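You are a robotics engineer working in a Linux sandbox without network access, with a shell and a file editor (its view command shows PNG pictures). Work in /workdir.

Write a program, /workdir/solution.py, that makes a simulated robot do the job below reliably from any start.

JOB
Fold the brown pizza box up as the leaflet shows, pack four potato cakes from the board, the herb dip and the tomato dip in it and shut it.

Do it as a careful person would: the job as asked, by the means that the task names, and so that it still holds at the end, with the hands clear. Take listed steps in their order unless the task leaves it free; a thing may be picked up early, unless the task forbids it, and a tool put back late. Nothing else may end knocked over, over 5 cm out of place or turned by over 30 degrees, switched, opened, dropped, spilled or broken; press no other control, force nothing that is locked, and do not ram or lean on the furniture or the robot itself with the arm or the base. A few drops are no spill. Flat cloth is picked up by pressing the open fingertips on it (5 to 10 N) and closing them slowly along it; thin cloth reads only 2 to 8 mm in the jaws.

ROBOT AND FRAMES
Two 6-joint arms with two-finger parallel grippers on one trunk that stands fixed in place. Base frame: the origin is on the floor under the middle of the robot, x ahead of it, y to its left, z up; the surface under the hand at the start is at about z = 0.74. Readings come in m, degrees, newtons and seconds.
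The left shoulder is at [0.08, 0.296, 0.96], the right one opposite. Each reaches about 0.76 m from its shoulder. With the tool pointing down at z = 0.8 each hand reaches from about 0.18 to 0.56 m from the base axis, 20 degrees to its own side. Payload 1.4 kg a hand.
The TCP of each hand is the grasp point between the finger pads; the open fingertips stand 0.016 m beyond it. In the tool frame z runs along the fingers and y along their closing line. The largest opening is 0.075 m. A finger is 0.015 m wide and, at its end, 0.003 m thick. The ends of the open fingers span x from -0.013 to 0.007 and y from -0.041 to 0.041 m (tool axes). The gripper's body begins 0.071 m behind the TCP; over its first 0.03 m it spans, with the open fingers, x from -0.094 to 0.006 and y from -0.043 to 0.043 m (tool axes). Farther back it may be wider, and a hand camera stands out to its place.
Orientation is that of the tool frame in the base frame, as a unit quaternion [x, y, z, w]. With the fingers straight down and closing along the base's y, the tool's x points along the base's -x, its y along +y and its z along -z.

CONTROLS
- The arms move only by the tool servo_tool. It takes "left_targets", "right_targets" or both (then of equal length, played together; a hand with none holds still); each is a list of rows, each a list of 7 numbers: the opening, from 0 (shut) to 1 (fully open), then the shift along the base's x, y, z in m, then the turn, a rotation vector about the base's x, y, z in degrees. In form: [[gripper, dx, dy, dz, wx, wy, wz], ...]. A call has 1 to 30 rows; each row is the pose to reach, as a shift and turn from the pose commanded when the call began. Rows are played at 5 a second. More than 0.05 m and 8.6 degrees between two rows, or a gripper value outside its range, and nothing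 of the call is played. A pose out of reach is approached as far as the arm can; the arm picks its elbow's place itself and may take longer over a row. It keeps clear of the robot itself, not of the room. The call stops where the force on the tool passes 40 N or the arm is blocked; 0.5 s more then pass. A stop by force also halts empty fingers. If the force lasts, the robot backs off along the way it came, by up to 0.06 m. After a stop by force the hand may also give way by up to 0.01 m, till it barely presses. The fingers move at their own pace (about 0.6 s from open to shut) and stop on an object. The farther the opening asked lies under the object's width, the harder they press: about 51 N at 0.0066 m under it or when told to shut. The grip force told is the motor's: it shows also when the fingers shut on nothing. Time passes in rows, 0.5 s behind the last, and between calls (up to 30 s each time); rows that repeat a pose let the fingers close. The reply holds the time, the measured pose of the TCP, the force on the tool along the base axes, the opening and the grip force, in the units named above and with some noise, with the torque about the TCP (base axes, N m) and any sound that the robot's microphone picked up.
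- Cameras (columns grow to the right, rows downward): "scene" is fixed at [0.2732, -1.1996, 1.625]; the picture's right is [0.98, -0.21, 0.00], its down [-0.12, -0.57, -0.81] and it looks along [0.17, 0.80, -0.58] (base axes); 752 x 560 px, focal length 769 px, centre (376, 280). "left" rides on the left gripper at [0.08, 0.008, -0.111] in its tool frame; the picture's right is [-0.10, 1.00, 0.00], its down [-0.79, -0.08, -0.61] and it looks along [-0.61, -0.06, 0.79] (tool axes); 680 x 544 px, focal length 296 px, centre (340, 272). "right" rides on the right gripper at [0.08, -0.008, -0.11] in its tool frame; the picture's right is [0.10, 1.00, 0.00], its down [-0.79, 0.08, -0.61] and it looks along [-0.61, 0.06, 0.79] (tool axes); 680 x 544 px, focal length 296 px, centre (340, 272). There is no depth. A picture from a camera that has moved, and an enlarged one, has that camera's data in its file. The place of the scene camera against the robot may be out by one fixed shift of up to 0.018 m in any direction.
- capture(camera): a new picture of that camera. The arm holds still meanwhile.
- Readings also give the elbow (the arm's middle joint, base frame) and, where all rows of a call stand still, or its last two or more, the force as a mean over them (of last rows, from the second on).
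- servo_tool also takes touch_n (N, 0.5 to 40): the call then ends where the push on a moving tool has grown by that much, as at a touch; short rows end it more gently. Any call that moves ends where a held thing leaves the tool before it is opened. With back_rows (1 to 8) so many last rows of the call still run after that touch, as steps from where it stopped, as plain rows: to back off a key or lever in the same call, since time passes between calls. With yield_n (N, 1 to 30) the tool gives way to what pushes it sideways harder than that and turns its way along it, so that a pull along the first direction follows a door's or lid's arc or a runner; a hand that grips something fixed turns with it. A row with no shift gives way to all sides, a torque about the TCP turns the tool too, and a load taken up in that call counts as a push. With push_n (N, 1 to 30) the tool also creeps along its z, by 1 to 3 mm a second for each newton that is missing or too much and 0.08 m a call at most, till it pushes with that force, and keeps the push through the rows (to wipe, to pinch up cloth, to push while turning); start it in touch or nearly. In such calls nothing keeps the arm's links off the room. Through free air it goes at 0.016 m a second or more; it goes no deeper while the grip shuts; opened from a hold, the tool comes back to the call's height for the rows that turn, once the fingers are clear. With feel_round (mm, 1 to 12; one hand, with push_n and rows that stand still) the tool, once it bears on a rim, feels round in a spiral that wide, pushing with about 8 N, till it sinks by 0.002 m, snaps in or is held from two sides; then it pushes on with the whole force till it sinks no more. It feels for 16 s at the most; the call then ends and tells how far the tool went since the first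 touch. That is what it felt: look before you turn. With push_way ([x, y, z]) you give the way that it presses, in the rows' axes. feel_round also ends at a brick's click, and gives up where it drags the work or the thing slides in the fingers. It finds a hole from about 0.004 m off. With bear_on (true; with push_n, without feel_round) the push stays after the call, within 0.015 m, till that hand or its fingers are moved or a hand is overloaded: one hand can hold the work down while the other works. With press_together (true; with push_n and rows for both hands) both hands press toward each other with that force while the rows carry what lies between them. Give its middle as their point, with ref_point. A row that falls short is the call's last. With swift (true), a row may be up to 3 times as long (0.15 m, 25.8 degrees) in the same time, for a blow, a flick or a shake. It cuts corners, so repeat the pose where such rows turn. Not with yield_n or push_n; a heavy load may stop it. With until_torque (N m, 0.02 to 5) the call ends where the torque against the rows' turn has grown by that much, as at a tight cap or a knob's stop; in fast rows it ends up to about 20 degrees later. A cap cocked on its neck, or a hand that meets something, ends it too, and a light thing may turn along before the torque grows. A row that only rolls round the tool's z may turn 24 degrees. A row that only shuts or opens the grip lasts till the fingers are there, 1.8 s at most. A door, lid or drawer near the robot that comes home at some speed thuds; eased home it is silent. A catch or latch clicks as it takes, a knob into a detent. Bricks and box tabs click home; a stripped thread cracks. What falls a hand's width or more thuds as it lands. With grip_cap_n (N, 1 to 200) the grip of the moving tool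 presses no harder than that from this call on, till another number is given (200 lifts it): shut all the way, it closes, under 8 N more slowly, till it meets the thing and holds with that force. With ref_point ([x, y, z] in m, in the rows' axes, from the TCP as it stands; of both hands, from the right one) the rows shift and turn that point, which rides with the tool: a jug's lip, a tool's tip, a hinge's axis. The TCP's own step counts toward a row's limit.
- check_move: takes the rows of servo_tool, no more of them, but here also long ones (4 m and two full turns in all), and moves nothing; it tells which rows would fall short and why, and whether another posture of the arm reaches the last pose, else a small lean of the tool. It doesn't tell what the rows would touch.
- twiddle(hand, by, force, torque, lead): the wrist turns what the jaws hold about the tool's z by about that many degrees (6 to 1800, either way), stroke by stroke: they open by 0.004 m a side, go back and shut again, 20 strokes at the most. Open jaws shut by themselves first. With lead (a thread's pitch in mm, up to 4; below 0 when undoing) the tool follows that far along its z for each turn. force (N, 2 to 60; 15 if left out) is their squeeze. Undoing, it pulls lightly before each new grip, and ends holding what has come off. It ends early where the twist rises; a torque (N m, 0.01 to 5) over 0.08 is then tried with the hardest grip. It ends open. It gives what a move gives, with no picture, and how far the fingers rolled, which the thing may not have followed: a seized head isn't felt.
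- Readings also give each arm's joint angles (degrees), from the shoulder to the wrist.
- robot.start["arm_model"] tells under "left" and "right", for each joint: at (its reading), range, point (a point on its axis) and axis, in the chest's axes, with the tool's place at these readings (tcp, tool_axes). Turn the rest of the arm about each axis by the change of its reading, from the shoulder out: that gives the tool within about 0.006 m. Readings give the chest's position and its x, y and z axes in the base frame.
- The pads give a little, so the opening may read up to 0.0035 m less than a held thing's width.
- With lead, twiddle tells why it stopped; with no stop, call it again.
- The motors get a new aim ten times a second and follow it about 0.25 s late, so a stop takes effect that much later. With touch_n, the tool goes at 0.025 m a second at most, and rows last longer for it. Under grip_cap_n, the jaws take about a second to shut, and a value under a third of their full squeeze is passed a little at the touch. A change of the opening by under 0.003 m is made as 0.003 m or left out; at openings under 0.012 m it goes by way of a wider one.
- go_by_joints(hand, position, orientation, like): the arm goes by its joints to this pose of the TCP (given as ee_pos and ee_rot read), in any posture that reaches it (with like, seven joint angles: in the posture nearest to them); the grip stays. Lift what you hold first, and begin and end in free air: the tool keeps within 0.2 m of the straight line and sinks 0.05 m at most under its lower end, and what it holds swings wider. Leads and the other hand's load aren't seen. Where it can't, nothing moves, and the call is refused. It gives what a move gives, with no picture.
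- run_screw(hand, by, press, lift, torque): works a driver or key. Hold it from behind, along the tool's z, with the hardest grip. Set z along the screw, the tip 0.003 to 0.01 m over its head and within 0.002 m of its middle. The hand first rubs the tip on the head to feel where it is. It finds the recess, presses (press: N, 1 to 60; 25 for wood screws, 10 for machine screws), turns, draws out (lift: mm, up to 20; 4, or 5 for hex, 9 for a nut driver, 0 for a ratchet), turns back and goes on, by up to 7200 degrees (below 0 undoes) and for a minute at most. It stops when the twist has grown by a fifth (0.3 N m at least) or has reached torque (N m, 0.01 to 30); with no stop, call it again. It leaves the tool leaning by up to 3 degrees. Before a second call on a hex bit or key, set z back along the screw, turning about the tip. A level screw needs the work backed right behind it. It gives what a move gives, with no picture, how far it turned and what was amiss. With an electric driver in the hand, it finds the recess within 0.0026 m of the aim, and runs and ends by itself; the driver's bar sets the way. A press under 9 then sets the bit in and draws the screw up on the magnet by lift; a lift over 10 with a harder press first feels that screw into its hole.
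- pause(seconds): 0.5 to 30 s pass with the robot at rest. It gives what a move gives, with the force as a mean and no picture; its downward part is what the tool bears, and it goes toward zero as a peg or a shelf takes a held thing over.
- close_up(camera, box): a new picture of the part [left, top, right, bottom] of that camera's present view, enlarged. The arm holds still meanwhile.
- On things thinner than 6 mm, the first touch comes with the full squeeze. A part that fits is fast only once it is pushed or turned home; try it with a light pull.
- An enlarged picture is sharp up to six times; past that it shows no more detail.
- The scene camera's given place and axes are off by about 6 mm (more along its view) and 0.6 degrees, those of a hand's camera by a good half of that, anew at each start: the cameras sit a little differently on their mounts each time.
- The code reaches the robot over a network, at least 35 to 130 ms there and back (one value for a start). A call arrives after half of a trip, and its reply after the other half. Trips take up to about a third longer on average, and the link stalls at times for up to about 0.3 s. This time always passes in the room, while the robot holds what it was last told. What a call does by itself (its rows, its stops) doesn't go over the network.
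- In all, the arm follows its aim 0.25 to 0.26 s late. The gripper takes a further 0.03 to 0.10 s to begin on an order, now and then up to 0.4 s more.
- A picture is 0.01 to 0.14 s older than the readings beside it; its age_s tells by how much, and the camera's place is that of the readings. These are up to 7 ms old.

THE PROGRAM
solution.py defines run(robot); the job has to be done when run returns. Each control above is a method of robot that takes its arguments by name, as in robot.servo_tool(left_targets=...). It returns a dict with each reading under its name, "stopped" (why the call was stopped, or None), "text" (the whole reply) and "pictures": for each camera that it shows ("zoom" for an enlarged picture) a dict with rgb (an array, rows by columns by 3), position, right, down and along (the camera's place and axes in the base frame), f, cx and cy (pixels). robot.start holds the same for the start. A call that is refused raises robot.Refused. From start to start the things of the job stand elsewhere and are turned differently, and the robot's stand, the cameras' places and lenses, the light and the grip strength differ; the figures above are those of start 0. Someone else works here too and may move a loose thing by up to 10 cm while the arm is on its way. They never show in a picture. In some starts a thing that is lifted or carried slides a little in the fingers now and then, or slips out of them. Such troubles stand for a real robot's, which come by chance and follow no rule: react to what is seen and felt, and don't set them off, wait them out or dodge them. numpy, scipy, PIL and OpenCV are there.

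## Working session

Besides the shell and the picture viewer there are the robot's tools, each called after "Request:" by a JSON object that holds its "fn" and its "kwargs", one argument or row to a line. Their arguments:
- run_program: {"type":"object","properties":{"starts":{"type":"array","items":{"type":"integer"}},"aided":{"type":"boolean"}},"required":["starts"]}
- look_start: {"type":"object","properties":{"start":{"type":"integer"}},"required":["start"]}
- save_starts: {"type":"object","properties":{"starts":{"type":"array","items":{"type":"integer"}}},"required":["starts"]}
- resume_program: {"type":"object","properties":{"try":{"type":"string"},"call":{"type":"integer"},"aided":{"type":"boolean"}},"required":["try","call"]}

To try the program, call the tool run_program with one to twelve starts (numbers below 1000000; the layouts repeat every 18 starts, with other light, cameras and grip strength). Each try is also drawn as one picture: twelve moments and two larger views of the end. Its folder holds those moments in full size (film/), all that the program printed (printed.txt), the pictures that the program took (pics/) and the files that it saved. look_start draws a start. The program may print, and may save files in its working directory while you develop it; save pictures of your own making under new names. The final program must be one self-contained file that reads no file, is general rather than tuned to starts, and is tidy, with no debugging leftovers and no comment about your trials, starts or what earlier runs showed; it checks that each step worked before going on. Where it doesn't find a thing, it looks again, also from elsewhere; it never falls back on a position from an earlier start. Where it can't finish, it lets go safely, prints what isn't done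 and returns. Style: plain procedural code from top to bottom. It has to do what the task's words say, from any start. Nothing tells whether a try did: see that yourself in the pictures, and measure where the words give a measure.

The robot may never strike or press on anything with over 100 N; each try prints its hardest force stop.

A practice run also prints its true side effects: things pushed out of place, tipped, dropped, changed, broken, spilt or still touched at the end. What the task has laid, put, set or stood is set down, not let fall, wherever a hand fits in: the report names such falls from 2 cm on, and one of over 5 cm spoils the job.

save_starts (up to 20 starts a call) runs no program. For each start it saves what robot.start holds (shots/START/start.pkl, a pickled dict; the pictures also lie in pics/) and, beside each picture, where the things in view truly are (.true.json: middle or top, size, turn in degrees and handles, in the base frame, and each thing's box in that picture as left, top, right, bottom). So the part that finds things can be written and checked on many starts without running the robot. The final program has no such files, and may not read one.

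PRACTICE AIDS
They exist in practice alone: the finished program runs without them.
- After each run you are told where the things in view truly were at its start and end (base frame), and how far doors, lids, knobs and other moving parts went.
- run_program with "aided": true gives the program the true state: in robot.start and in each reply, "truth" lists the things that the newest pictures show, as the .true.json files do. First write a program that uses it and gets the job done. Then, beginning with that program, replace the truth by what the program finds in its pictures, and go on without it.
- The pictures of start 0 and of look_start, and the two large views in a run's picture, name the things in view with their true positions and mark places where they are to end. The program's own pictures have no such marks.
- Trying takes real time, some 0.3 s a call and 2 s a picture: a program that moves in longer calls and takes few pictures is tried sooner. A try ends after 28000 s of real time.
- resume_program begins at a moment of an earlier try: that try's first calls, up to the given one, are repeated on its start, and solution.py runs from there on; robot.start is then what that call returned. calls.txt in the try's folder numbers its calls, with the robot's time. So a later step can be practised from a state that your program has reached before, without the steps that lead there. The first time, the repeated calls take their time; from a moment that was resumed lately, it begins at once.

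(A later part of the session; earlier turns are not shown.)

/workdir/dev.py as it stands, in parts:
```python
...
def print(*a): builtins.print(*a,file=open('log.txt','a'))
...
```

Request:
{"fn": "run_program", "kwargs": {
  "starts": [100,101,102,103,104,105,106,107,108,109]
}}

```text
start 100: the program ran to its end; ended at 1910 s after 1240 calls; force stops 1, the hardest at 40 N; side effects: none; picture: runs/142_start100/film.png
truly, at the start (base frame, m): brown pizza box middle [0.489, -0.244, 0.741], turned 161.0 degrees; potato cake middle [0.381, 0.143, 0.758], turned 165.0 degrees; brown pizza box inside top [0.488, -0.245, 0.743], turned 161.0 degrees; potato cake middle [0.444, 0.085, 0.758], turned 95.0 degrees; potato cake middle [0.506, 0.146, 0.758], turned -45.0 degrees; potato cake middle [0.443, 0.205, 0.758], turned 25.0 degrees; herb dip middle [0.381, 0.019, 0.761], turned 135.0 degrees; tomato dip middle [0.319, 0.08, 0.761], turned 135.0 degrees; brown pizza box right side middle [0.373, -0.205, 0.741], turned to 0.0 degrees (shut 90.0, open 0.0); board middle [0.412, 0.112, 0.744], turned 135.0 degrees; brown pizza box right front ear middle [0.414, -0.084, 0.741], turned to -0.0 degrees (shut 90.0, open 0.0); brown pizza box right back ear middle [0.333, -0.325, 0.741], turned to 0.0 degrees (shut 90.0, open 0.0); brown pizza box front wall middle [0.529, -0.123, 0.741], turned to -0.0 degrees (shut 90.0, open 0.0); brown pizza box back wall middle [0.448, -0.364, 0.741], turned to -0.0 degrees (shut 90.0, open 0.0); brown pizza box wall top middle [0.539, -0.096, 0.741], turned to -0.0 degrees (shut 90.0, open 0.0); brown pizza box inner wall middle [0.548, -0.069, 0.741], turned to 0.0 degrees (shut 90.0, open 0.0)
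truly, at the end (base frame, m): board middle [0.412, 0.131, 0.744], turned 133.0 degrees; brown pizza box back wall middle [0.339, -0.235, 0.767], turned to 88.0 degrees (shut 90.0, open 0.0); brown pizza box wall top middle [0.326, -0.034, 0.793], turned to 85.0 degrees (shut 90.0, open 0.0); brown pizza box front wall middle [0.326, -0.031, 0.767], turned to 89.5 degrees (shut 90.0, open 0.0); brown pizza box right lid wing middle [0.241, -0.142, 0.769], turned to 90.9 degrees (shut 90.0, open 0.0); brown pizza box inner wall middle [0.326, -0.038, 0.768], turned to 94.2 degrees (shut 90.0, open 0.0); brown pizza box lid middle [0.333, -0.139, 0.789], turned to 93.9 degrees (shut 90.0, open 0.0); brown pizza box right side middle [0.236, -0.139, 0.767], turned to 89.9 degrees (shut 90.0, open 0.0)
truly, parts that move: brown pizza box right side turns from 90 (shut) to 0 (open) degrees: 0 at the start, 0 to 128.8 on the way, 89.9 at the end; brown pizza box right front ear turns from 90 (shut) to 0 (open) degrees: -0 at the start, -1.1 to 163.4 on the way, 89.6 at the end; brown pizza box right back ear turns from 90 (shut) to 0 (open) degrees: 0 at the start, -1.1 to 162.6 on the way, 89.5 at the end; brown pizza box front wall turns from 90 (shut) to 0 (open) degrees: -0 at the start, -1 to 90.6 on the way, 89.5 at the end; brown pizza box back wall turns from 90 (shut) to 0 (open) degrees: -0 at the start, -0.4 to 90.5 on the way, 88 at the end; brown pizza box wall top turns from 90 (shut) to 0 (open) degrees: -0 at the start, -0 to 88.7 on the way, 85 at the end; brown pizza box inner wall turns from 90 (shut) to 0 (open) degrees: 0 at the start, -1.4 to 121.6 on the way, 94.2 at the end; brown pizza box right lid wing turns from 90 (shut) to 0 (open) degrees: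 0 at the start, 0 to 124.7 on the way, 90.9 at the end
Hitch in lift_stroke: stopped in row 17 (right hand): the force on the tool passed its limit at 40 N (the readings are from after the stop); the commanded pose is now the measured one
Hitch in transfer: the tomato dip is not where it was
The box is folded, packed and shut.

start 101: the program ran to its end; ended at 1848 s after 1230 calls; force stops 0; side effects: none; picture: runs/142_start101/film.png
truly, at the start (base frame, m): brown pizza box middle [0.523, -0.253, 0.741], turned 150.0 degrees; potato cake middle [0.617, 0.015, 0.758], turned -104.0 degrees; brown pizza box inside top [0.522, -0.254, 0.743], turned 150.0 degrees; potato cake middle [0.551, 0.121, 0.758], turned 106.0 degrees; potato cake middle [0.636, 0.099, 0.758], turned -34.0 degrees; potato cake middle [0.533, 0.037, 0.758], turned 36.0 degrees; herb dip middle [0.444, 0.058, 0.761], turned 76.0 degrees; tomato dip middle [0.465, 0.142, 0.761], turned 76.0 degrees; brown pizza box right side middle [0.417, -0.191, 0.741], turned to 0.0 degrees (shut 90.0, open 0.0); brown pizza box right back ear middle [0.354, -0.301, 0.741], turned to 0.0 degrees (shut 90.0, open 0.0); brown pizza box right front ear middle [0.482, -0.081, 0.741], turned to -0.0 degrees (shut 90.0, open 0.0); brown pizza box back wall middle [0.459, -0.363, 0.741], turned to -0.0 degrees (shut 90.0, open 0.0); brown pizza box right lid wing middle [0.299, -0.414, 0.741], turned to 0.0 degrees (shut 90.0, open 0.0); brown pizza box front wall middle [0.587, -0.143, 0.741], turned to -0.0 degrees (shut 90.0, open 0.0); brown pizza box wall top middle [0.602, -0.118, 0.741], turned to -0.0 degrees (shut 90.0, open 0.0); brown pizza box lid middle [0.397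, -0.468, 0.741], turned to -0.0 degrees (shut 90.0, open 0.0)
truly, at the end (base frame, m): brown pizza box wall top middle [0.372, 0.005, 0.793], turned to 85.1 degrees (shut 90.0, open 0.0); brown pizza box front wall middle [0.371, 0.008, 0.767], turned to 89.5 degrees (shut 90.0, open 0.0); brown pizza box inner wall middle [0.372, 0.001, 0.768], turned to 94.1 degrees (shut 90.0, open 0.0); board middle [0.543, 0.09, 0.744], turned 73.0 degrees; brown pizza box back wall middle [0.385, -0.196, 0.767], turned to 87.6 degrees (shut 90.0, open 0.0)
truly, parts that move: brown pizza box right side turns from 90 (shut) to 0 (open) degrees: 0 at the start, 0 to 119.7 on the way, 89.9 at the end; brown pizza box right back ear turns from 90 (shut) to 0 (open) degrees: 0 at the start, -3.1 to 162.9 on the way, 89.5 at the end; brown pizza box right front ear turns from 90 (shut) to 0 (open) degrees: -0 at the start, -3 to 163.9 on the way, 89.6 at the end; brown pizza box back wall turns from 90 (shut) to 0 (open) degrees: -0 at the start, -0.4 to 90.5 on the way, 87.6 at the end; brown pizza box right lid wing turns from 90 (shut) to 0 (open) degrees: 0 at the start, 0 to 123.6 on the way, 90.4 at the end; brown pizza box front wall turns from 90 (shut) to 0 (open) degrees: -0 at the start, -0.9 to 90.6 on the way, 89.5 at the end; brown pizza box wall top turns from 90 (shut) to 0 (open) degrees: -0 at the start, -0 to 89.4 on the way, 85.1 at the end; brown pizza box lid turns from 90 (shut) to 0 (open) degrees: -0 at the start, -5.6 to 94.3 on the way, 94.3 at the end
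Hitch in lift_stroke: stopped in row 20 (right hand): the arm was blocked (hand on something outside); the commanded pose is now the measured one
Hitch in lift_stroke: the right hand cannot reach [ 0.507 -0.406  0.828]
The box is folded, packed and shut.

start 102: the program ran to its end; ended at 1851 s after 1271 calls; force stops 0; side effects: none; picture: runs/142_start102/film.png
truly, at the start (base frame, m): brown pizza box middle [0.483, -0.223, 0.741], turned 167.0 degrees; potato cake middle [0.544, 0.109, 0.758], turned -79.0 degrees; brown pizza box inside top [0.483, -0.225, 0.743], turned 167.0 degrees; potato cake middle [0.525, 0.193, 0.758], turned -9.0 degrees; potato cake middle [0.438, 0.176, 0.758], turned 131.0 degrees; potato cake middle [0.458, 0.093, 0.758], turned 61.0 degrees; herb dip middle [0.369, 0.074, 0.761], turned 101.0 degrees; tomato dip middle [0.352, 0.158, 0.761], turned 101.0 degrees; board middle [0.447, 0.133, 0.744], turned 101.0 degrees; brown pizza box right front ear middle [0.393, -0.072, 0.741], turned to -0.0 degrees (shut 90.0, open 0.0); brown pizza box right side middle [0.364, -0.196, 0.741], turned to 0.0 degrees (shut 90.0, open 0.0); brown pizza box right back ear middle [0.336, -0.32, 0.741], turned to 0.0 degrees (shut 90.0, open 0.0); brown pizza box front wall middle [0.511, -0.099, 0.741], turned to -0.0 degrees (shut 90.0, open 0.0); brown pizza box wall top middle [0.518, -0.071, 0.741], turned to -0.0 degrees (shut 90.0, open 0.0); brown pizza box inner wall middle [0.524, -0.043, 0.741], turned to 0.0 degrees (shut 90.0, open 0.0); brown pizza box back wall middle [0.455, -0.347, 0.741], turned to -0.0 degrees (shut 90.0, open 0.0)
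truly, at the end (base frame, m): board middle [0.447, 0.133, 0.744], turned 101.0 degrees; brown pizza box wall top middle [0.401, 0.012, 0.793], turned to 82.4 degrees (shut 90.0, open 0.0); brown pizza box front wall middle [0.401, 0.016, 0.767], turned to 89.5 degrees (shut 90.0, open 0.0); brown pizza box inner wall middle [0.402, 0.009, 0.768], turned to 96.9 degrees (shut 90.0, open 0.0); brown pizza box back wall middle [0.422, -0.188, 0.767], turned to 87.6 degrees (shut 90.0, open 0.0)
truly, parts that move: brown pizza box right front ear turns from 90 (shut) to 0 (open) degrees: -0 at the start, -0.9 to 162.2 on the way, 89.6 at the end; brown pizza box right side turns from 90 (shut) to 0 (open) degrees: 0 at the start, 0 to 129 on the way, 89.8 at the end; brown pizza box right back ear turns from 90 (shut) to 0 (open) degrees: 0 at the start, -0.9 to 162.1 on the way, 89.5 at the end; brown pizza box front wall turns from 90 (shut) to 0 (open) degrees: -0 at the start, -1 to 90.6 on the way, 89.5 at the end; brown pizza box wall top turns from 90 (shut) to 0 (open) degrees: -0 at the start, -0 to 85.9 on the way, 82.4 at the end; brown pizza box inner wall turns from 90 (shut) to 0 (open) degrees: 0 at the start, -1.4 to 123.1 on the way, 96.9 at the end; brown pizza box back wall turns from 90 (shut) to 0 (open) degrees: -0 at the start, -0.3 to 90.5 on the way, 87.6 at the end; brown pizza box right lid wing turns from 90 (shut) to 0 (open) degrees: 0 at the start, 0 to 127.1 on the way, 90.3 at the end
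The box is folded, packed and shut.

start 103: the program ran to its end; ended at 1931 s after 1296 calls; force stops 0; side effects: none; picture: runs/142_start103/film.png
truly, at the start (base frame, m): brown pizza box middle [0.512, -0.174, 0.741], turned 177.0 degrees; potato cake middle [0.431, 0.198, 0.758], turned 97.0 degrees; brown pizza box inside top [0.512, -0.176, 0.743], turned 177.0 degrees; potato cake middle [0.517, 0.208, 0.758], turned -123.0 degrees; potato cake middle [0.531, 0.124, 0.758], turned -53.0 degrees; potato cake middle [0.444, 0.113, 0.758], turned 167.0 degrees; herb dip middle [0.607, 0.221, 0.761], turned -83.0 degrees; tomato dip middle [0.618, 0.136, 0.761], turned -83.0 degrees; brown pizza box right front ear middle [0.398, -0.04, 0.741], turned to -0.0 degrees (shut 90.0, open 0.0); brown pizza box right side middle [0.39, -0.167, 0.741], turned to 0.0 degrees (shut 90.0, open 0.0); brown pizza box front wall middle [0.52, -0.047, 0.741], turned to -0.0 degrees (shut 90.0, open 0.0); brown pizza box right back ear middle [0.383, -0.293, 0.741], turned to 0.0 degrees (shut 90.0, open 0.0); brown pizza box wall top middle [0.521, -0.018, 0.741], turned to -0.0 degrees (shut 90.0, open 0.0); brown pizza box inner wall middle [0.523, 0.01, 0.741], turned to 0.0 degrees (shut 90.0, open 0.0); brown pizza box back wall middle [0.505, -0.301, 0.741], turned to -0.0 degrees (shut 90.0, open 0.0); board middle [0.525, 0.167, 0.744], turned -83.0 degrees
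truly, at the end (base frame, m): board middle [0.525, 0.167, 0.744], turned -83.0 degrees; brown pizza box wall top middle [0.391, 0.036, 0.793], turned to 81.8 degrees (shut 90.0, open 0.0); brown pizza box front wall middle [0.391, 0.039, 0.767], turned to 89.5 degrees (shut 90.0, open 0.0); brown pizza box inner wall middle [0.391, 0.032, 0.768], turned to 97.4 degrees (shut 90.0, open 0.0); brown pizza box back wall middle [0.41, -0.164, 0.767], turned to 87.6 degrees (shut 90.0, open 0.0)
truly, parts that move: brown pizza box right front ear turns from 90 (shut) to 0 (open) degrees: -0 at the start, -0.4 to 163.2 on the way, 89.6 at the end; brown pizza box right side turns from 90 (shut) to 0 (open) degrees: 0 at the start, 0 to 126.5 on the way, 90.2 at the end; brown pizza box front wall turns from 90 (shut) to 0 (open) degrees: -0 at the start, -1 to 90.6 on the way, 89.5 at the end; brown pizza box right back ear turns from 90 (shut) to 0 (open) degrees: 0 at the start, -0.3 to 162.5 on the way, 89.5 at the end; brown pizza box wall top turns from 90 (shut) to 0 (open) degrees: -0 at the start, -0 to 85 on the way, 81.8 at the end; brown pizza box inner wall turns from 90 (shut) to 0 (open) degrees: 0 at the start, -1.2 to 122.4 on the way, 97.4 at the end; brown pizza box back wall turns from 90 (shut) to 0 (open) degrees: -0 at the start, -0.3 to 90.5 on the way, 87.6 at the end; brown pizza box right lid wing turns from 90 (shut) to 0 (open) degrees: 0 at the start, 0 to 123.9 on the way, 89.9 at the end
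The box is folded, packed and shut.

start 104: the program ran to its end; ended at 1884 s after 1290 calls; force stops 0; side effects: none; picture: runs/142_start104/film.png
truly, at the start (base frame, m): brown pizza box middle [0.469, -0.302, 0.741], turned 172.0 degrees; potato cake middle [0.533, 0.118, 0.758], turned 144.0 degrees; brown pizza box inside top [0.469, -0.303, 0.743], turned 172.0 degrees; potato cake middle [0.448, 0.109, 0.758], turned -146.0 degrees; potato cake middle [0.528, 0.205, 0.758], turned 4.0 degrees; potato cake middle [0.442, 0.197, 0.758], turned 74.0 degrees; herb dip middle [0.541, 0.028, 0.761], turned -176.0 degrees; tomato dip middle [0.455, 0.021, 0.761], turned -176.0 degrees; brown pizza box right front ear middle [0.365, -0.159, 0.741], turned to -0.0 degrees (shut 90.0, open 0.0); brown pizza box inner wall middle [0.494, -0.119, 0.741], turned to 0.0 degrees (shut 90.0, open 0.0); brown pizza box wall top middle [0.49, -0.147, 0.741], turned to -0.0 degrees (shut 90.0, open 0.0); brown pizza box front wall middle [0.486, -0.175, 0.741], turned to -0.0 degrees (shut 90.0, open 0.0); brown pizza box right side middle [0.348, -0.285, 0.741], turned to 0.0 degrees (shut 90.0, open 0.0); board middle [0.492, 0.112, 0.744], turned -176.0 degrees; brown pizza box left front ear middle [0.607, -0.191, 0.741], turned to -0.0 degrees (shut 90.0, open 0.0); brown pizza box right back ear middle [0.332, -0.411, 0.741], turned to 0.0 degrees (shut 90.0, open 0.0)
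truly, at the end (base frame, m): brown pizza box back wall middle [0.336, -0.235, 0.767], turned to 88.1 degrees (shut 90.0, open 0.0); board middle [0.492, 0.12, 0.744], turned -177.0 degrees; brown pizza box wall top middle [0.326, -0.035, 0.793], turned to 82.1 degrees (shut 90.0, open 0.0); brown pizza box front wall middle [0.326, -0.031, 0.767], turned to 89.5 degrees (shut 90.0, open 0.0); brown pizza box lid middle [0.331, -0.14, 0.789], turned to 93.9 degrees (shut 90.0, open 0.0); brown pizza box inner wall middle [0.326, -0.039, 0.768], turned to 97.0 degrees (shut 90.0, open 0.0); brown pizza box right side middle [0.234, -0.138, 0.767], turned to 90.1 degrees (shut 90.0, open 0.0)
truly, parts that move: brown pizza box right front ear turns from 90 (shut) to 0 (open) degrees: -0 at the start, -1.1 to 162.9 on the way, 89.6 at the end; brown pizza box inner wall turns from 90 (shut) to 0 (open) degrees: 0 at the start, -0.7 to 121.9 on the way, 97 at the end; brown pizza box wall top turns from 90 (shut) to 0 (open) degrees: -0 at the start, -0 to 84.6 on the way, 82.1 at the end; brown pizza box front wall turns from 90 (shut) to 0 (open) degrees: -0 at the start, -1 to 90.6 on the way, 89.5 at the end; brown pizza box right side turns from 90 (shut) to 0 (open) degrees: 0 at the start, 0 to 129.4 on the way, 90.1 at the end; brown pizza box left front ear turns from 90 (shut) to 0 (open) degrees: -0 at the start, -27.8 to 154.3 on the way, 89.6 at the end; brown pizza box right back ear turns from 90 (shut) to 0 (open) degrees: 0 at the start, -0.5 to 90.1 on the way, 89.5 at the end; brown pizza box right lid wing turns from 90 (shut) to 0 (open) degrees: 0 at the start, 0 to 124.7 on the way, 90.6 at the end
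Hitch in transfer: the cake is not where it was
The box is folded, packed and shut.

start 105: the program ran to its end; ended at 1823 s after 1183 calls; force stops 0; side effects: none; picture: runs/142_start105/film.png
truly, at the start (base frame, m): brown pizza box middle [0.441, -0.233, 0.741], turned 154.0 degrees; potato cake middle [0.496, 0.167, 0.758], turned -61.0 degrees; brown pizza box inside top [0.441, -0.234, 0.743], turned 154.0 degrees; potato cake middle [0.453, 0.241, 0.758], turned 9.0 degrees; potato cake middle [0.419, 0.125, 0.758], turned 79.0 degrees; potato cake middle [0.375, 0.199, 0.758], turned 149.0 degrees; herb dip middle [0.34, 0.081, 0.761], turned 119.0 degrees; tomato dip middle [0.298, 0.156, 0.761], turned 119.0 degrees; board middle [0.396, 0.161, 0.744], turned 119.0 degrees; brown pizza box right front ear middle [0.389, -0.064, 0.741], turned to -0.0 degrees (shut 90.0, open 0.0); brown pizza box right side middle [0.332, -0.178, 0.741], turned to 0.0 degrees (shut 90.0, open 0.0); brown pizza box right back ear middle [0.276, -0.292, 0.741], turned to 0.0 degrees (shut 90.0, open 0.0); brown pizza box front wall middle [0.498, -0.119, 0.741], turned to -0.0 degrees (shut 90.0, open 0.0); brown pizza box wall top middle [0.511, -0.093, 0.741], turned to -0.0 degrees (shut 90.0, open 0.0); brown pizza box inner wall middle [0.524, -0.067, 0.741], turned to 0.0 degrees (shut 90.0, open 0.0); brown pizza box back wall middle [0.385, -0.347, 0.741], turned to -0.0 degrees (shut 90.0, open 0.0)
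truly, at the end (base frame, m): board middle [0.396, 0.161, 0.744], turned 119.0 degrees; brown pizza box wall top middle [0.388, 0.02, 0.793], turned to 81.4 degrees (shut 90.0, open 0.0); brown pizza box front wall middle [0.388, 0.024, 0.767], turned to 89.5 degrees (shut 90.0, open 0.0); brown pizza box inner wall middle [0.388, 0.017, 0.768], turned to 97.8 degrees (shut 90.0, open 0.0); brown pizza box back wall middle [0.399, -0.181, 0.767], turned to 87.6 degrees (shut 90.0, open 0.0)
truly, parts that move: brown pizza box right front ear turns from 90 (shut) to 0 (open) degrees: -0 at the start, -1.1 to 164.2 on the way, 89.6 at the end; brown pizza box right side turns from 90 (shut) to 0 (open) degrees: 0 at the start, 0 to 128.4 on the way, 89.9 at the end; brown pizza box right back ear turns from 90 (shut) to 0 (open) degrees: 0 at the start, -1.3 to 162.2 on the way, 89.5 at the end; brown pizza box front wall turns from 90 (shut) to 0 (open) degrees: -0 at the start, -1 to 90.6 on the way, 89.5 at the end; brown pizza box wall top turns from 90 (shut) to 0 (open) degrees: -0 at the start, -0 to 85 on the way, 81.4 at the end; brown pizza box inner wall turns from 90 (shut) to 0 (open) degrees: 0 at the start, 0 to 122.1 on the way, 97.8 at the end; brown pizza box back wall turns from 90 (shut) to 0 (open) degrees: -0 at the start, -0.6 to 90.5 on the way, 87.6 at the end; brown pizza box lid flap turns from 90 (shut) to 0 (open) degrees: 0 at the start, 0 to 104.1 on the way, 85.4 at the end
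Hitch in lift_stroke: stopped in row 18 (right hand): the arm was blocked (hand on something outside); the commanded pose is now the measured one
The box is folded, packed and shut.

start 106: the program ran to its end; ended at 1881 s after 1248 calls; force stops 0; side effects: none; picture: runs/142_start106/film.png
truly, at the start (base frame, m): brown pizza box middle [0.386, -0.291, 0.741], turned 171.0 degrees; potato cake middle [0.356, 0.114, 0.758], turned -140.0 degrees; brown pizza box inside top [0.386, -0.293, 0.743], turned 171.0 degrees; potato cake middle [0.271, 0.13, 0.758], turned 80.0 degrees; potato cake middle [0.344, 0.028, 0.758], turned -70.0 degrees; potato cake middle [0.257, 0.045, 0.758], turned 150.0 degrees; herb dip middle [0.446, 0.098, 0.761], turned -100.0 degrees; tomato dip middle [0.43, 0.014, 0.761], turned -100.0 degrees; board middle [0.352, 0.072, 0.744], turned -100.0 degrees; brown pizza box right front ear middle [0.284, -0.147, 0.741], turned to -0.0 degrees (shut 90.0, open 0.0); brown pizza box front wall middle [0.405, -0.165, 0.741], turned to -0.0 degrees (shut 90.0, open 0.0); brown pizza box inner wall middle [0.414, -0.109, 0.741], turned to 0.0 degrees (shut 90.0, open 0.0); brown pizza box wall top middle [0.409, -0.137, 0.741], turned to -0.0 degrees (shut 90.0, open 0.0); brown pizza box right side middle [0.265, -0.273, 0.741], turned to 0.0 degrees (shut 90.0, open 0.0); brown pizza box left front ear middle [0.526, -0.183, 0.741], turned to -0.0 degrees (shut 90.0, open 0.0); brown pizza box right back ear middle [0.247, -0.398, 0.741], turned to 0.0 degrees (shut 90.0, open 0.0)
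truly, at the end (base frame, m): board middle [0.352, 0.076, 0.744], turned -99.0 degrees; brown pizza box back wall middle [0.342, -0.232, 0.771], turned to 88.0 degrees (shut 90.0, open 0.0); brown pizza box wall top middle [0.324, -0.032, 0.797], turned to 81.2 degrees (shut 90.0, open 0.0); brown pizza box front wall middle [0.325, -0.028, 0.771], turned to 89.5 degrees (shut 90.0, open 0.0); brown pizza box inner wall middle [0.326, -0.035, 0.772], turned to 97.9 degrees (shut 90.0, open 0.0); brown pizza box right lid wing middle [0.242, -0.141, 0.769], turned to 90.6 degrees (shut 90.0, open 0.0); brown pizza box lid middle [0.333, -0.136, 0.793], turned to 93.9 degrees (shut 90.0, open 0.0); brown pizza box right side middle [0.237, -0.138, 0.767], turned to 89.8 degrees (shut 90.0, open 0.0)
truly, parts that move: brown pizza box right front ear turns from 90 (shut) to 0 (open) degrees: -0 at the start, -0.4 to 163.1 on the way, 89.6 at the end; brown pizza box front wall turns from 90 (shut) to 0 (open) degrees: -0 at the start, -0.2 to 90.7 on the way, 89.5 at the end; brown pizza box inner wall turns from 90 (shut) to 0 (open) degrees: 0 at the start, 0 to 122 on the way, 97.9 at the end; brown pizza box wall top turns from 90 (shut) to 0 (open) degrees: -0 at the start, -0.6 to 85.2 on the way, 81.2 at the end; brown pizza box right side turns from 90 (shut) to 0 (open) degrees: 0 at the start, 0 to 92.4 on the way, 89.8 at the end; brown pizza box left front ear turns from 90 (shut) to 0 (open) degrees: -0 at the start, -28.3 to 161.6 on the way, 89.6 at the end; brown pizza box right back ear turns from 90 (shut) to 0 (open) degrees: 0 at the start, -0.2 to 161.2 on the way, 89.5 at the end; brown pizza box right lid wing turns from 90 (shut) to 0 (open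) degrees: 0 at the start, 0 to 128.4 on the way, 90.6 at the end
The box is folded, packed and shut.

start 107: the program ran to its end; ended at 1980 s after 1296 calls; force stops 0; side effects: none; picture: runs/142_start107/film.png
truly, at the start (base frame, m): brown pizza box middle [0.532, -0.142, 0.741], turned 169.0 degrees; potato cake middle [0.39, 0.214, 0.758], turned 107.0 degrees; brown pizza box inside top [0.531, -0.144, 0.743], turned 169.0 degrees; potato cake middle [0.417, 0.133, 0.758], turned 177.0 degrees; potato cake middle [0.502, 0.157, 0.758], turned -43.0 degrees; potato cake middle [0.474, 0.239, 0.758], turned -113.0 degrees; herb dip middle [0.561, 0.266, 0.761], turned -73.0 degrees; tomato dip middle [0.586, 0.183, 0.761], turned -73.0 degrees; brown pizza box right side middle [0.412, -0.119, 0.741], turned to 0.0 degrees (shut 90.0, open 0.0); brown pizza box right front ear middle [0.436, 0.006, 0.741], turned to -0.0 degrees (shut 90.0, open 0.0); brown pizza box right back ear middle [0.388, -0.244, 0.741], turned to 0.0 degrees (shut 90.0, open 0.0); brown pizza box front wall middle [0.556, -0.017, 0.741], turned to -0.0 degrees (shut 90.0, open 0.0); brown pizza box wall top middle [0.561, 0.011, 0.741], turned to -0.0 degrees (shut 90.0, open 0.0); brown pizza box inner wall middle [0.567, 0.039, 0.741], turned to 0.0 degrees (shut 90.0, open 0.0); brown pizza box back wall middle [0.508, -0.267, 0.741], turned to -0.0 degrees (shut 90.0, open 0.0); brown pizza box right lid wing middle [0.374, -0.369, 0.741], turned to 0.0 degrees (shut 90.0, open 0.0)
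truly, at the end (base frame, m): board middle [0.489, 0.199, 0.744], turned -73.0 degrees; brown pizza box wall top middle [0.394, 0.026, 0.793], turned to 80.6 degrees (shut 90.0, open 0.0); brown pizza box front wall middle [0.393, 0.029, 0.767], turned to 89.5 degrees (shut 90.0, open 0.0); brown pizza box inner wall middle [0.394, 0.022, 0.769], turned to 98.6 degrees (shut 90.0, open 0.0); brown pizza box back wall middle [0.411, -0.175, 0.767], turned to 87.6 degrees (shut 90.0, open 0.0)
truly, parts that move: brown pizza box right side turns from 90 (shut) to 0 (open) degrees: 0 at the start, 0 to 96.5 on the way, 90.1 at the end; brown pizza box right front ear turns from 90 (shut) to 0 (open) degrees: -0 at the start, -1.1 to 162.2 on the way, 89.6 at the end; brown pizza box right back ear turns from 90 (shut) to 0 (open) degrees: 0 at the start, -0.2 to 160.3 on the way, 89.5 at the end; brown pizza box front wall turns from 90 (shut) to 0 (open) degrees: -0 at the start, -1 to 90.6 on the way, 89.5 at the end; brown pizza box wall top turns from 90 (shut) to 0 (open) degrees: -0 at the start, -0 to 84.8 on the way, 80.6 at the end; brown pizza box inner wall turns from 90 (shut) to 0 (open) degrees: 0 at the start, -0.1 to 125.5 on the way, 98.6 at the end; brown pizza box back wall turns from 90 (shut) to 0 (open) degrees: -0 at the start, -0.6 to 90.5 on the way, 87.6 at the end; brown pizza box right lid wing turns from 90 (shut) to 0 (open) degrees: 0 at the start, 0 to 129 on the way, 90.3 at the end
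The box is folded, packed and shut.

start 108: the program ran to its end; ended at 1827 s after 1272 calls; force stops 1, the hardest at 40 N; side effects: none; picture: runs/142_start108/film.png
truly, at the start (base frame, m): brown pizza box middle [0.413, -0.176, 0.741], turned -142.0 degrees; potato cake middle [0.521, 0.132, 0.758], turned -109.0 degrees; brown pizza box inside top [0.414, -0.177, 0.743], turned -142.0 degrees; potato cake middle [0.547, 0.214, 0.758], turned -39.0 degrees; potato cake middle [0.464, 0.244, 0.758], turned 101.0 degrees; potato cake middle [0.439, 0.162, 0.758], turned 31.0 degrees; herb dip middle [0.353, 0.19, 0.761], turned 71.0 degrees; tomato dip middle [0.381, 0.271, 0.761], turned 71.0 degrees; brown pizza box inner wall middle [0.299, -0.031, 0.741], turned to 0.0 degrees (shut 90.0, open 0.0); brown pizza box wall top middle [0.317, -0.053, 0.741], turned to -0.0 degrees (shut 90.0, open 0.0); brown pizza box front wall middle [0.335, -0.076, 0.741], turned to -0.0 degrees (shut 90.0, open 0.0); brown pizza box right front ear middle [0.239, -0.151, 0.741], turned to -0.0 degrees (shut 90.0, open 0.0); board middle [0.45, 0.202, 0.744], turned 71.0 degrees; brown pizza box left front ear middle [0.43, 0.0, 0.741], turned to -0.0 degrees (shut 90.0, open 0.0); brown pizza box right side middle [0.317, -0.251, 0.741], turned to 0.0 degrees (shut 90.0, open 0.0); brown pizza box left side middle [0.509, -0.1, 0.741], turned to 0.0 degrees (shut 90.0, open 0.0)
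truly, at the end (base frame, m): board middle [0.45, 0.202, 0.744], turned 71.0 degrees; brown pizza box wall top middle [0.393, 0.019, 0.793], turned to 85.2 degrees (shut 90.0, open 0.0); brown pizza box front wall middle [0.393, 0.023, 0.767], turned to 89.5 degrees (shut 90.0, open 0.0); brown pizza box inner wall middle [0.394, 0.016, 0.768], turned to 94.2 degrees (shut 90.0, open 0.0); brown pizza box back wall middle [0.403, -0.182, 0.767], turned to 87.6 degrees (shut 90.0, open 0.0)
truly, parts that move: brown pizza box inner wall turns from 90 (shut) to 0 (open) degrees: 0 at the start, -1.2 to 125.8 on the way, 94.2 at the end; brown pizza box wall top turns from 90 (shut) to 0 (open) degrees: -0 at the start, -0 to 89.5 on the way, 85.2 at the end; brown pizza box front wall turns from 90 (shut) to 0 (open) degrees: -0 at the start, -1.1 to 90.6 on the way, 89.5 at the end; brown pizza box right front ear turns from 90 (shut) to 0 (open) degrees: -0 at the start, -1.1 to 164.2 on the way, 89.6 at the end; brown pizza box left front ear turns from 90 (shut) to 0 (open) degrees: -0 at the start, -27.8 to 160.5 on the way, 89.6 at the end; brown pizza box right side turns from 90 (shut) to 0 (open) degrees: 0 at the start, 0 to 93.8 on the way, 89.9 at the end; brown pizza box left side turns from 90 (shut) to 0 (open) degrees: 0 at the start, 0 to 147.8 on the way, 89.6 at the end; brown pizza box right back ear turns from 90 (shut) to 0 (open) degrees: 0 at the start, 0 to 161.7 on the way, 89.5 at the end
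Hitch in lift_stroke: stopped in row 20 (right hand): the arm was blocked (hand on something outside); the commanded pose is now the measured one
Hitch in lift_stroke: stopped in row 12 (right hand): the force on the tool passed its limit at 40 N (the readings are from after the stop); the commanded pose is now the measured one
The box is folded, packed and shut.

start 109: the program ran to its end; ended at 1930 s after 1275 calls; force stops 1, the hardest at 40 N; side effects: none; picture: runs/142_start109/film.png
truly, at the start (base frame, m): brown pizza box middle [0.497, -0.201, 0.741], turned -149.0 degrees; potato cake middle [0.464, 0.222, 0.758], turned 80.0 degrees; brown pizza box inside top [0.498, -0.202, 0.743], turned -149.0 degrees; potato cake middle [0.45, 0.137, 0.758], turned 150.0 degrees; potato cake middle [0.537, 0.12, 0.758], turned -70.0 degrees; potato cake middle [0.549, 0.205, 0.758], turned -140.0 degrees; herb dip middle [0.639, 0.19, 0.761], turned -100.0 degrees; tomato dip middle [0.623, 0.106, 0.761], turned -100.0 degrees; brown pizza box right front ear middle [0.327, -0.155, 0.741], turned to -0.0 degrees (shut 90.0, open 0.0); brown pizza box inner wall middle [0.401, -0.043, 0.741], turned to 0.0 degrees (shut 90.0, open 0.0); brown pizza box wall top middle [0.416, -0.067, 0.741], turned to -0.0 degrees (shut 90.0, open 0.0); brown pizza box front wall middle [0.431, -0.092, 0.741], turned to -0.0 degrees (shut 90.0, open 0.0); brown pizza box right side middle [0.393, -0.264, 0.741], turned to 0.0 degrees (shut 90.0, open 0.0); brown pizza box left front ear middle [0.535, -0.029, 0.741], turned to -0.0 degrees (shut 90.0, open 0.0); brown pizza box left side middle [0.602, -0.138, 0.741], turned to 0.0 degrees (shut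 90.0, open 0.0); brown pizza box right back ear middle [0.459, -0.373, 0.741], turned to 0.0 degrees (shut 90.0, open 0.0)
truly, at the end (base frame, m): board middle [0.544, 0.164, 0.744], turned -100.0 degrees; brown pizza box wall top middle [0.401, 0.018, 0.793], turned to 83.9 degrees (shut 90.0, open 0.0); brown pizza box front wall middle [0.401, 0.022, 0.767], turned to 89.5 degrees (shut 90.0, open 0.0); brown pizza box inner wall middle [0.401, 0.015, 0.768], turned to 96.5 degrees (shut 90.0, open 0.0); brown pizza box back wall middle [0.411, -0.182, 0.767], turned to 89.4 degrees (shut 90.0, open 0.0)
truly, parts that move: brown pizza box right front ear turns from 90 (shut) to 0 (open) degrees: -0 at the start, -0.7 to 163.6 on the way, 89.6 at the end; brown pizza box inner wall turns from 90 (shut) to 0 (open) degrees: 0 at the start, -1 to 125.4 on the way, 96.5 at the end; brown pizza box wall top turns from 90 (shut) to 0 (open) degrees: -0 at the start, -0 to 87.3 on the way, 83.9 at the end; brown pizza box front wall turns from 90 (shut) to 0 (open) degrees: -0 at the start, -1 to 90.6 on the way, 89.5 at the end; brown pizza box right side turns from 90 (shut) to 0 (open) degrees: 0 at the start, 0 to 122.1 on the way, 90 at the end; brown pizza box left front ear turns from 90 (shut) to 0 (open) degrees: -0 at the start, -27.8 to 160 on the way, 89.6 at the end; brown pizza box left side turns from 90 (shut) to 0 (open) degrees: 0 at the start, 0 to 148 on the way, 89.3 at the end; brown pizza box right back ear turns from 90 (shut) to 0 (open) degrees: 0 at the start, -1 to 162 on the way, 89.6 at the end
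Hitch in lift_stroke: stopped in row 13 (right hand): the force on the tool passed its limit at 40 N (the readings are from after the stop); the commanded pose is now the measured one
Hitch in transfer: the cake is not where it was
The box is folded, packed and shut.
```

```bash
cd /workdir; ls runs/142_start109 runs/142_start109/film; ls runs/142_start109/pics | tail -12; python -c "
from PIL import Image;print(Image.open('runs/142_start109/film.png').size)"
```

```text
runs/142_start109:
calls.txt
film
film.png
pics
printed.txt
solution.py

runs/142_start109/film:
00_0s.png
01_46s.png
02_99s.png
03_174s.png
04_276s.png
05_431s.png
06_704s.png
07_869s.png
08_1071s.png
09_1322s.png
10_1628s.png
11_1930s.png
954_right.json
954_right.png
957_right.json
957_right.png
971_right.json
971_right.png
975_right.json
975_right.png
986_right.json
986_right.png
989_right.json
989_right.png
(1280, 1000)
```

View /workdir/runs/142_start109/film.png

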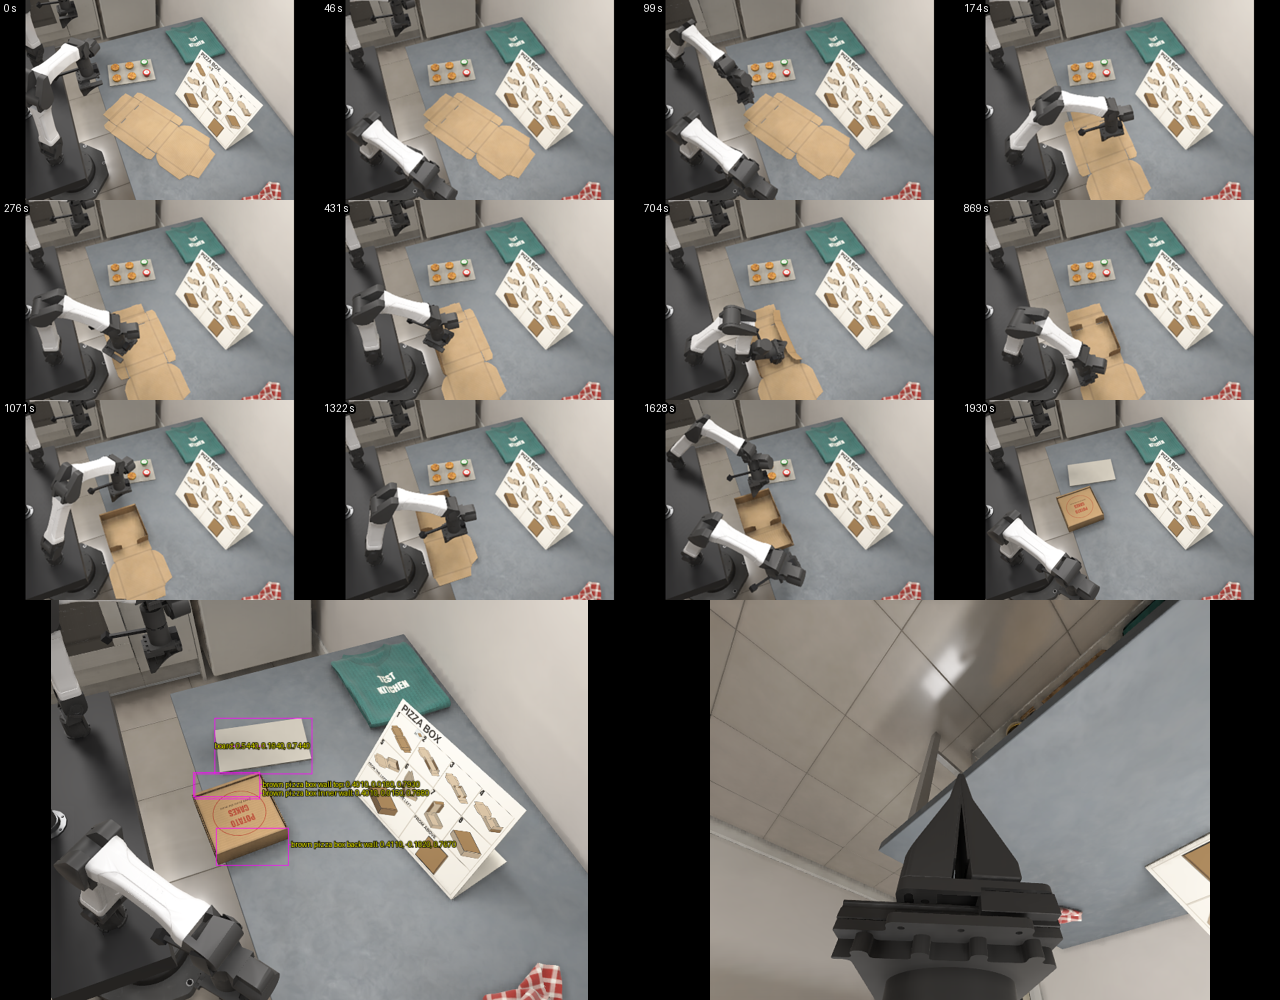

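```bash
cd /workdir && cat > ends.py <<'E'
import sys,glob,re,json,cv2,numpy as np
run=sys.argv[1];rows=[[],[]]
for d in sorted(glob.glob(f'runs/{run}_start*')):
    P=sorted(glob.glob(d+'/pics/*_left.png'),key=lambda f:int(f.split('/')[-1].split('_')[0]))
    num=lambda f:int(f.split('/')[-1].split('_')[0])
    gaps=[k for k in range(len(P)-1) if num(P[k+1])-num(P[k])>20]
    k=[g for g in gaps if num(P[g])>num(P[-1])-130]
    k=k[0] if k else gaps[-1]
    def tile(f,t):
        im=cv2.resize(cv2.imread(f)[:400,40:640],(390,260),interpolation=cv2.INTER_AREA);cv2.putText(im,t,(3,16),0,.55,(0,255,255),2);return im
    s=d.split('start')[1]
    rows[0].append(tile(P[k],f'{s} {num(P[k])}'))
    rows[1]+=[tile(P[-2],f'{s} {num(P[-2])}'),tile(P[-1],f'{s} {num(P[-1])}')]
for name,T in zip(('in','shut'),rows):
    T+=[T[0]*0]*(-len(T)%4)
    cv2.imwrite(f'/tmp/{name}.png',np.vstack([np.hstack(T[i:i+4]) for i in range(0,len(T),4)]))
E
python ends.py 142
```

```text
(no output)
```

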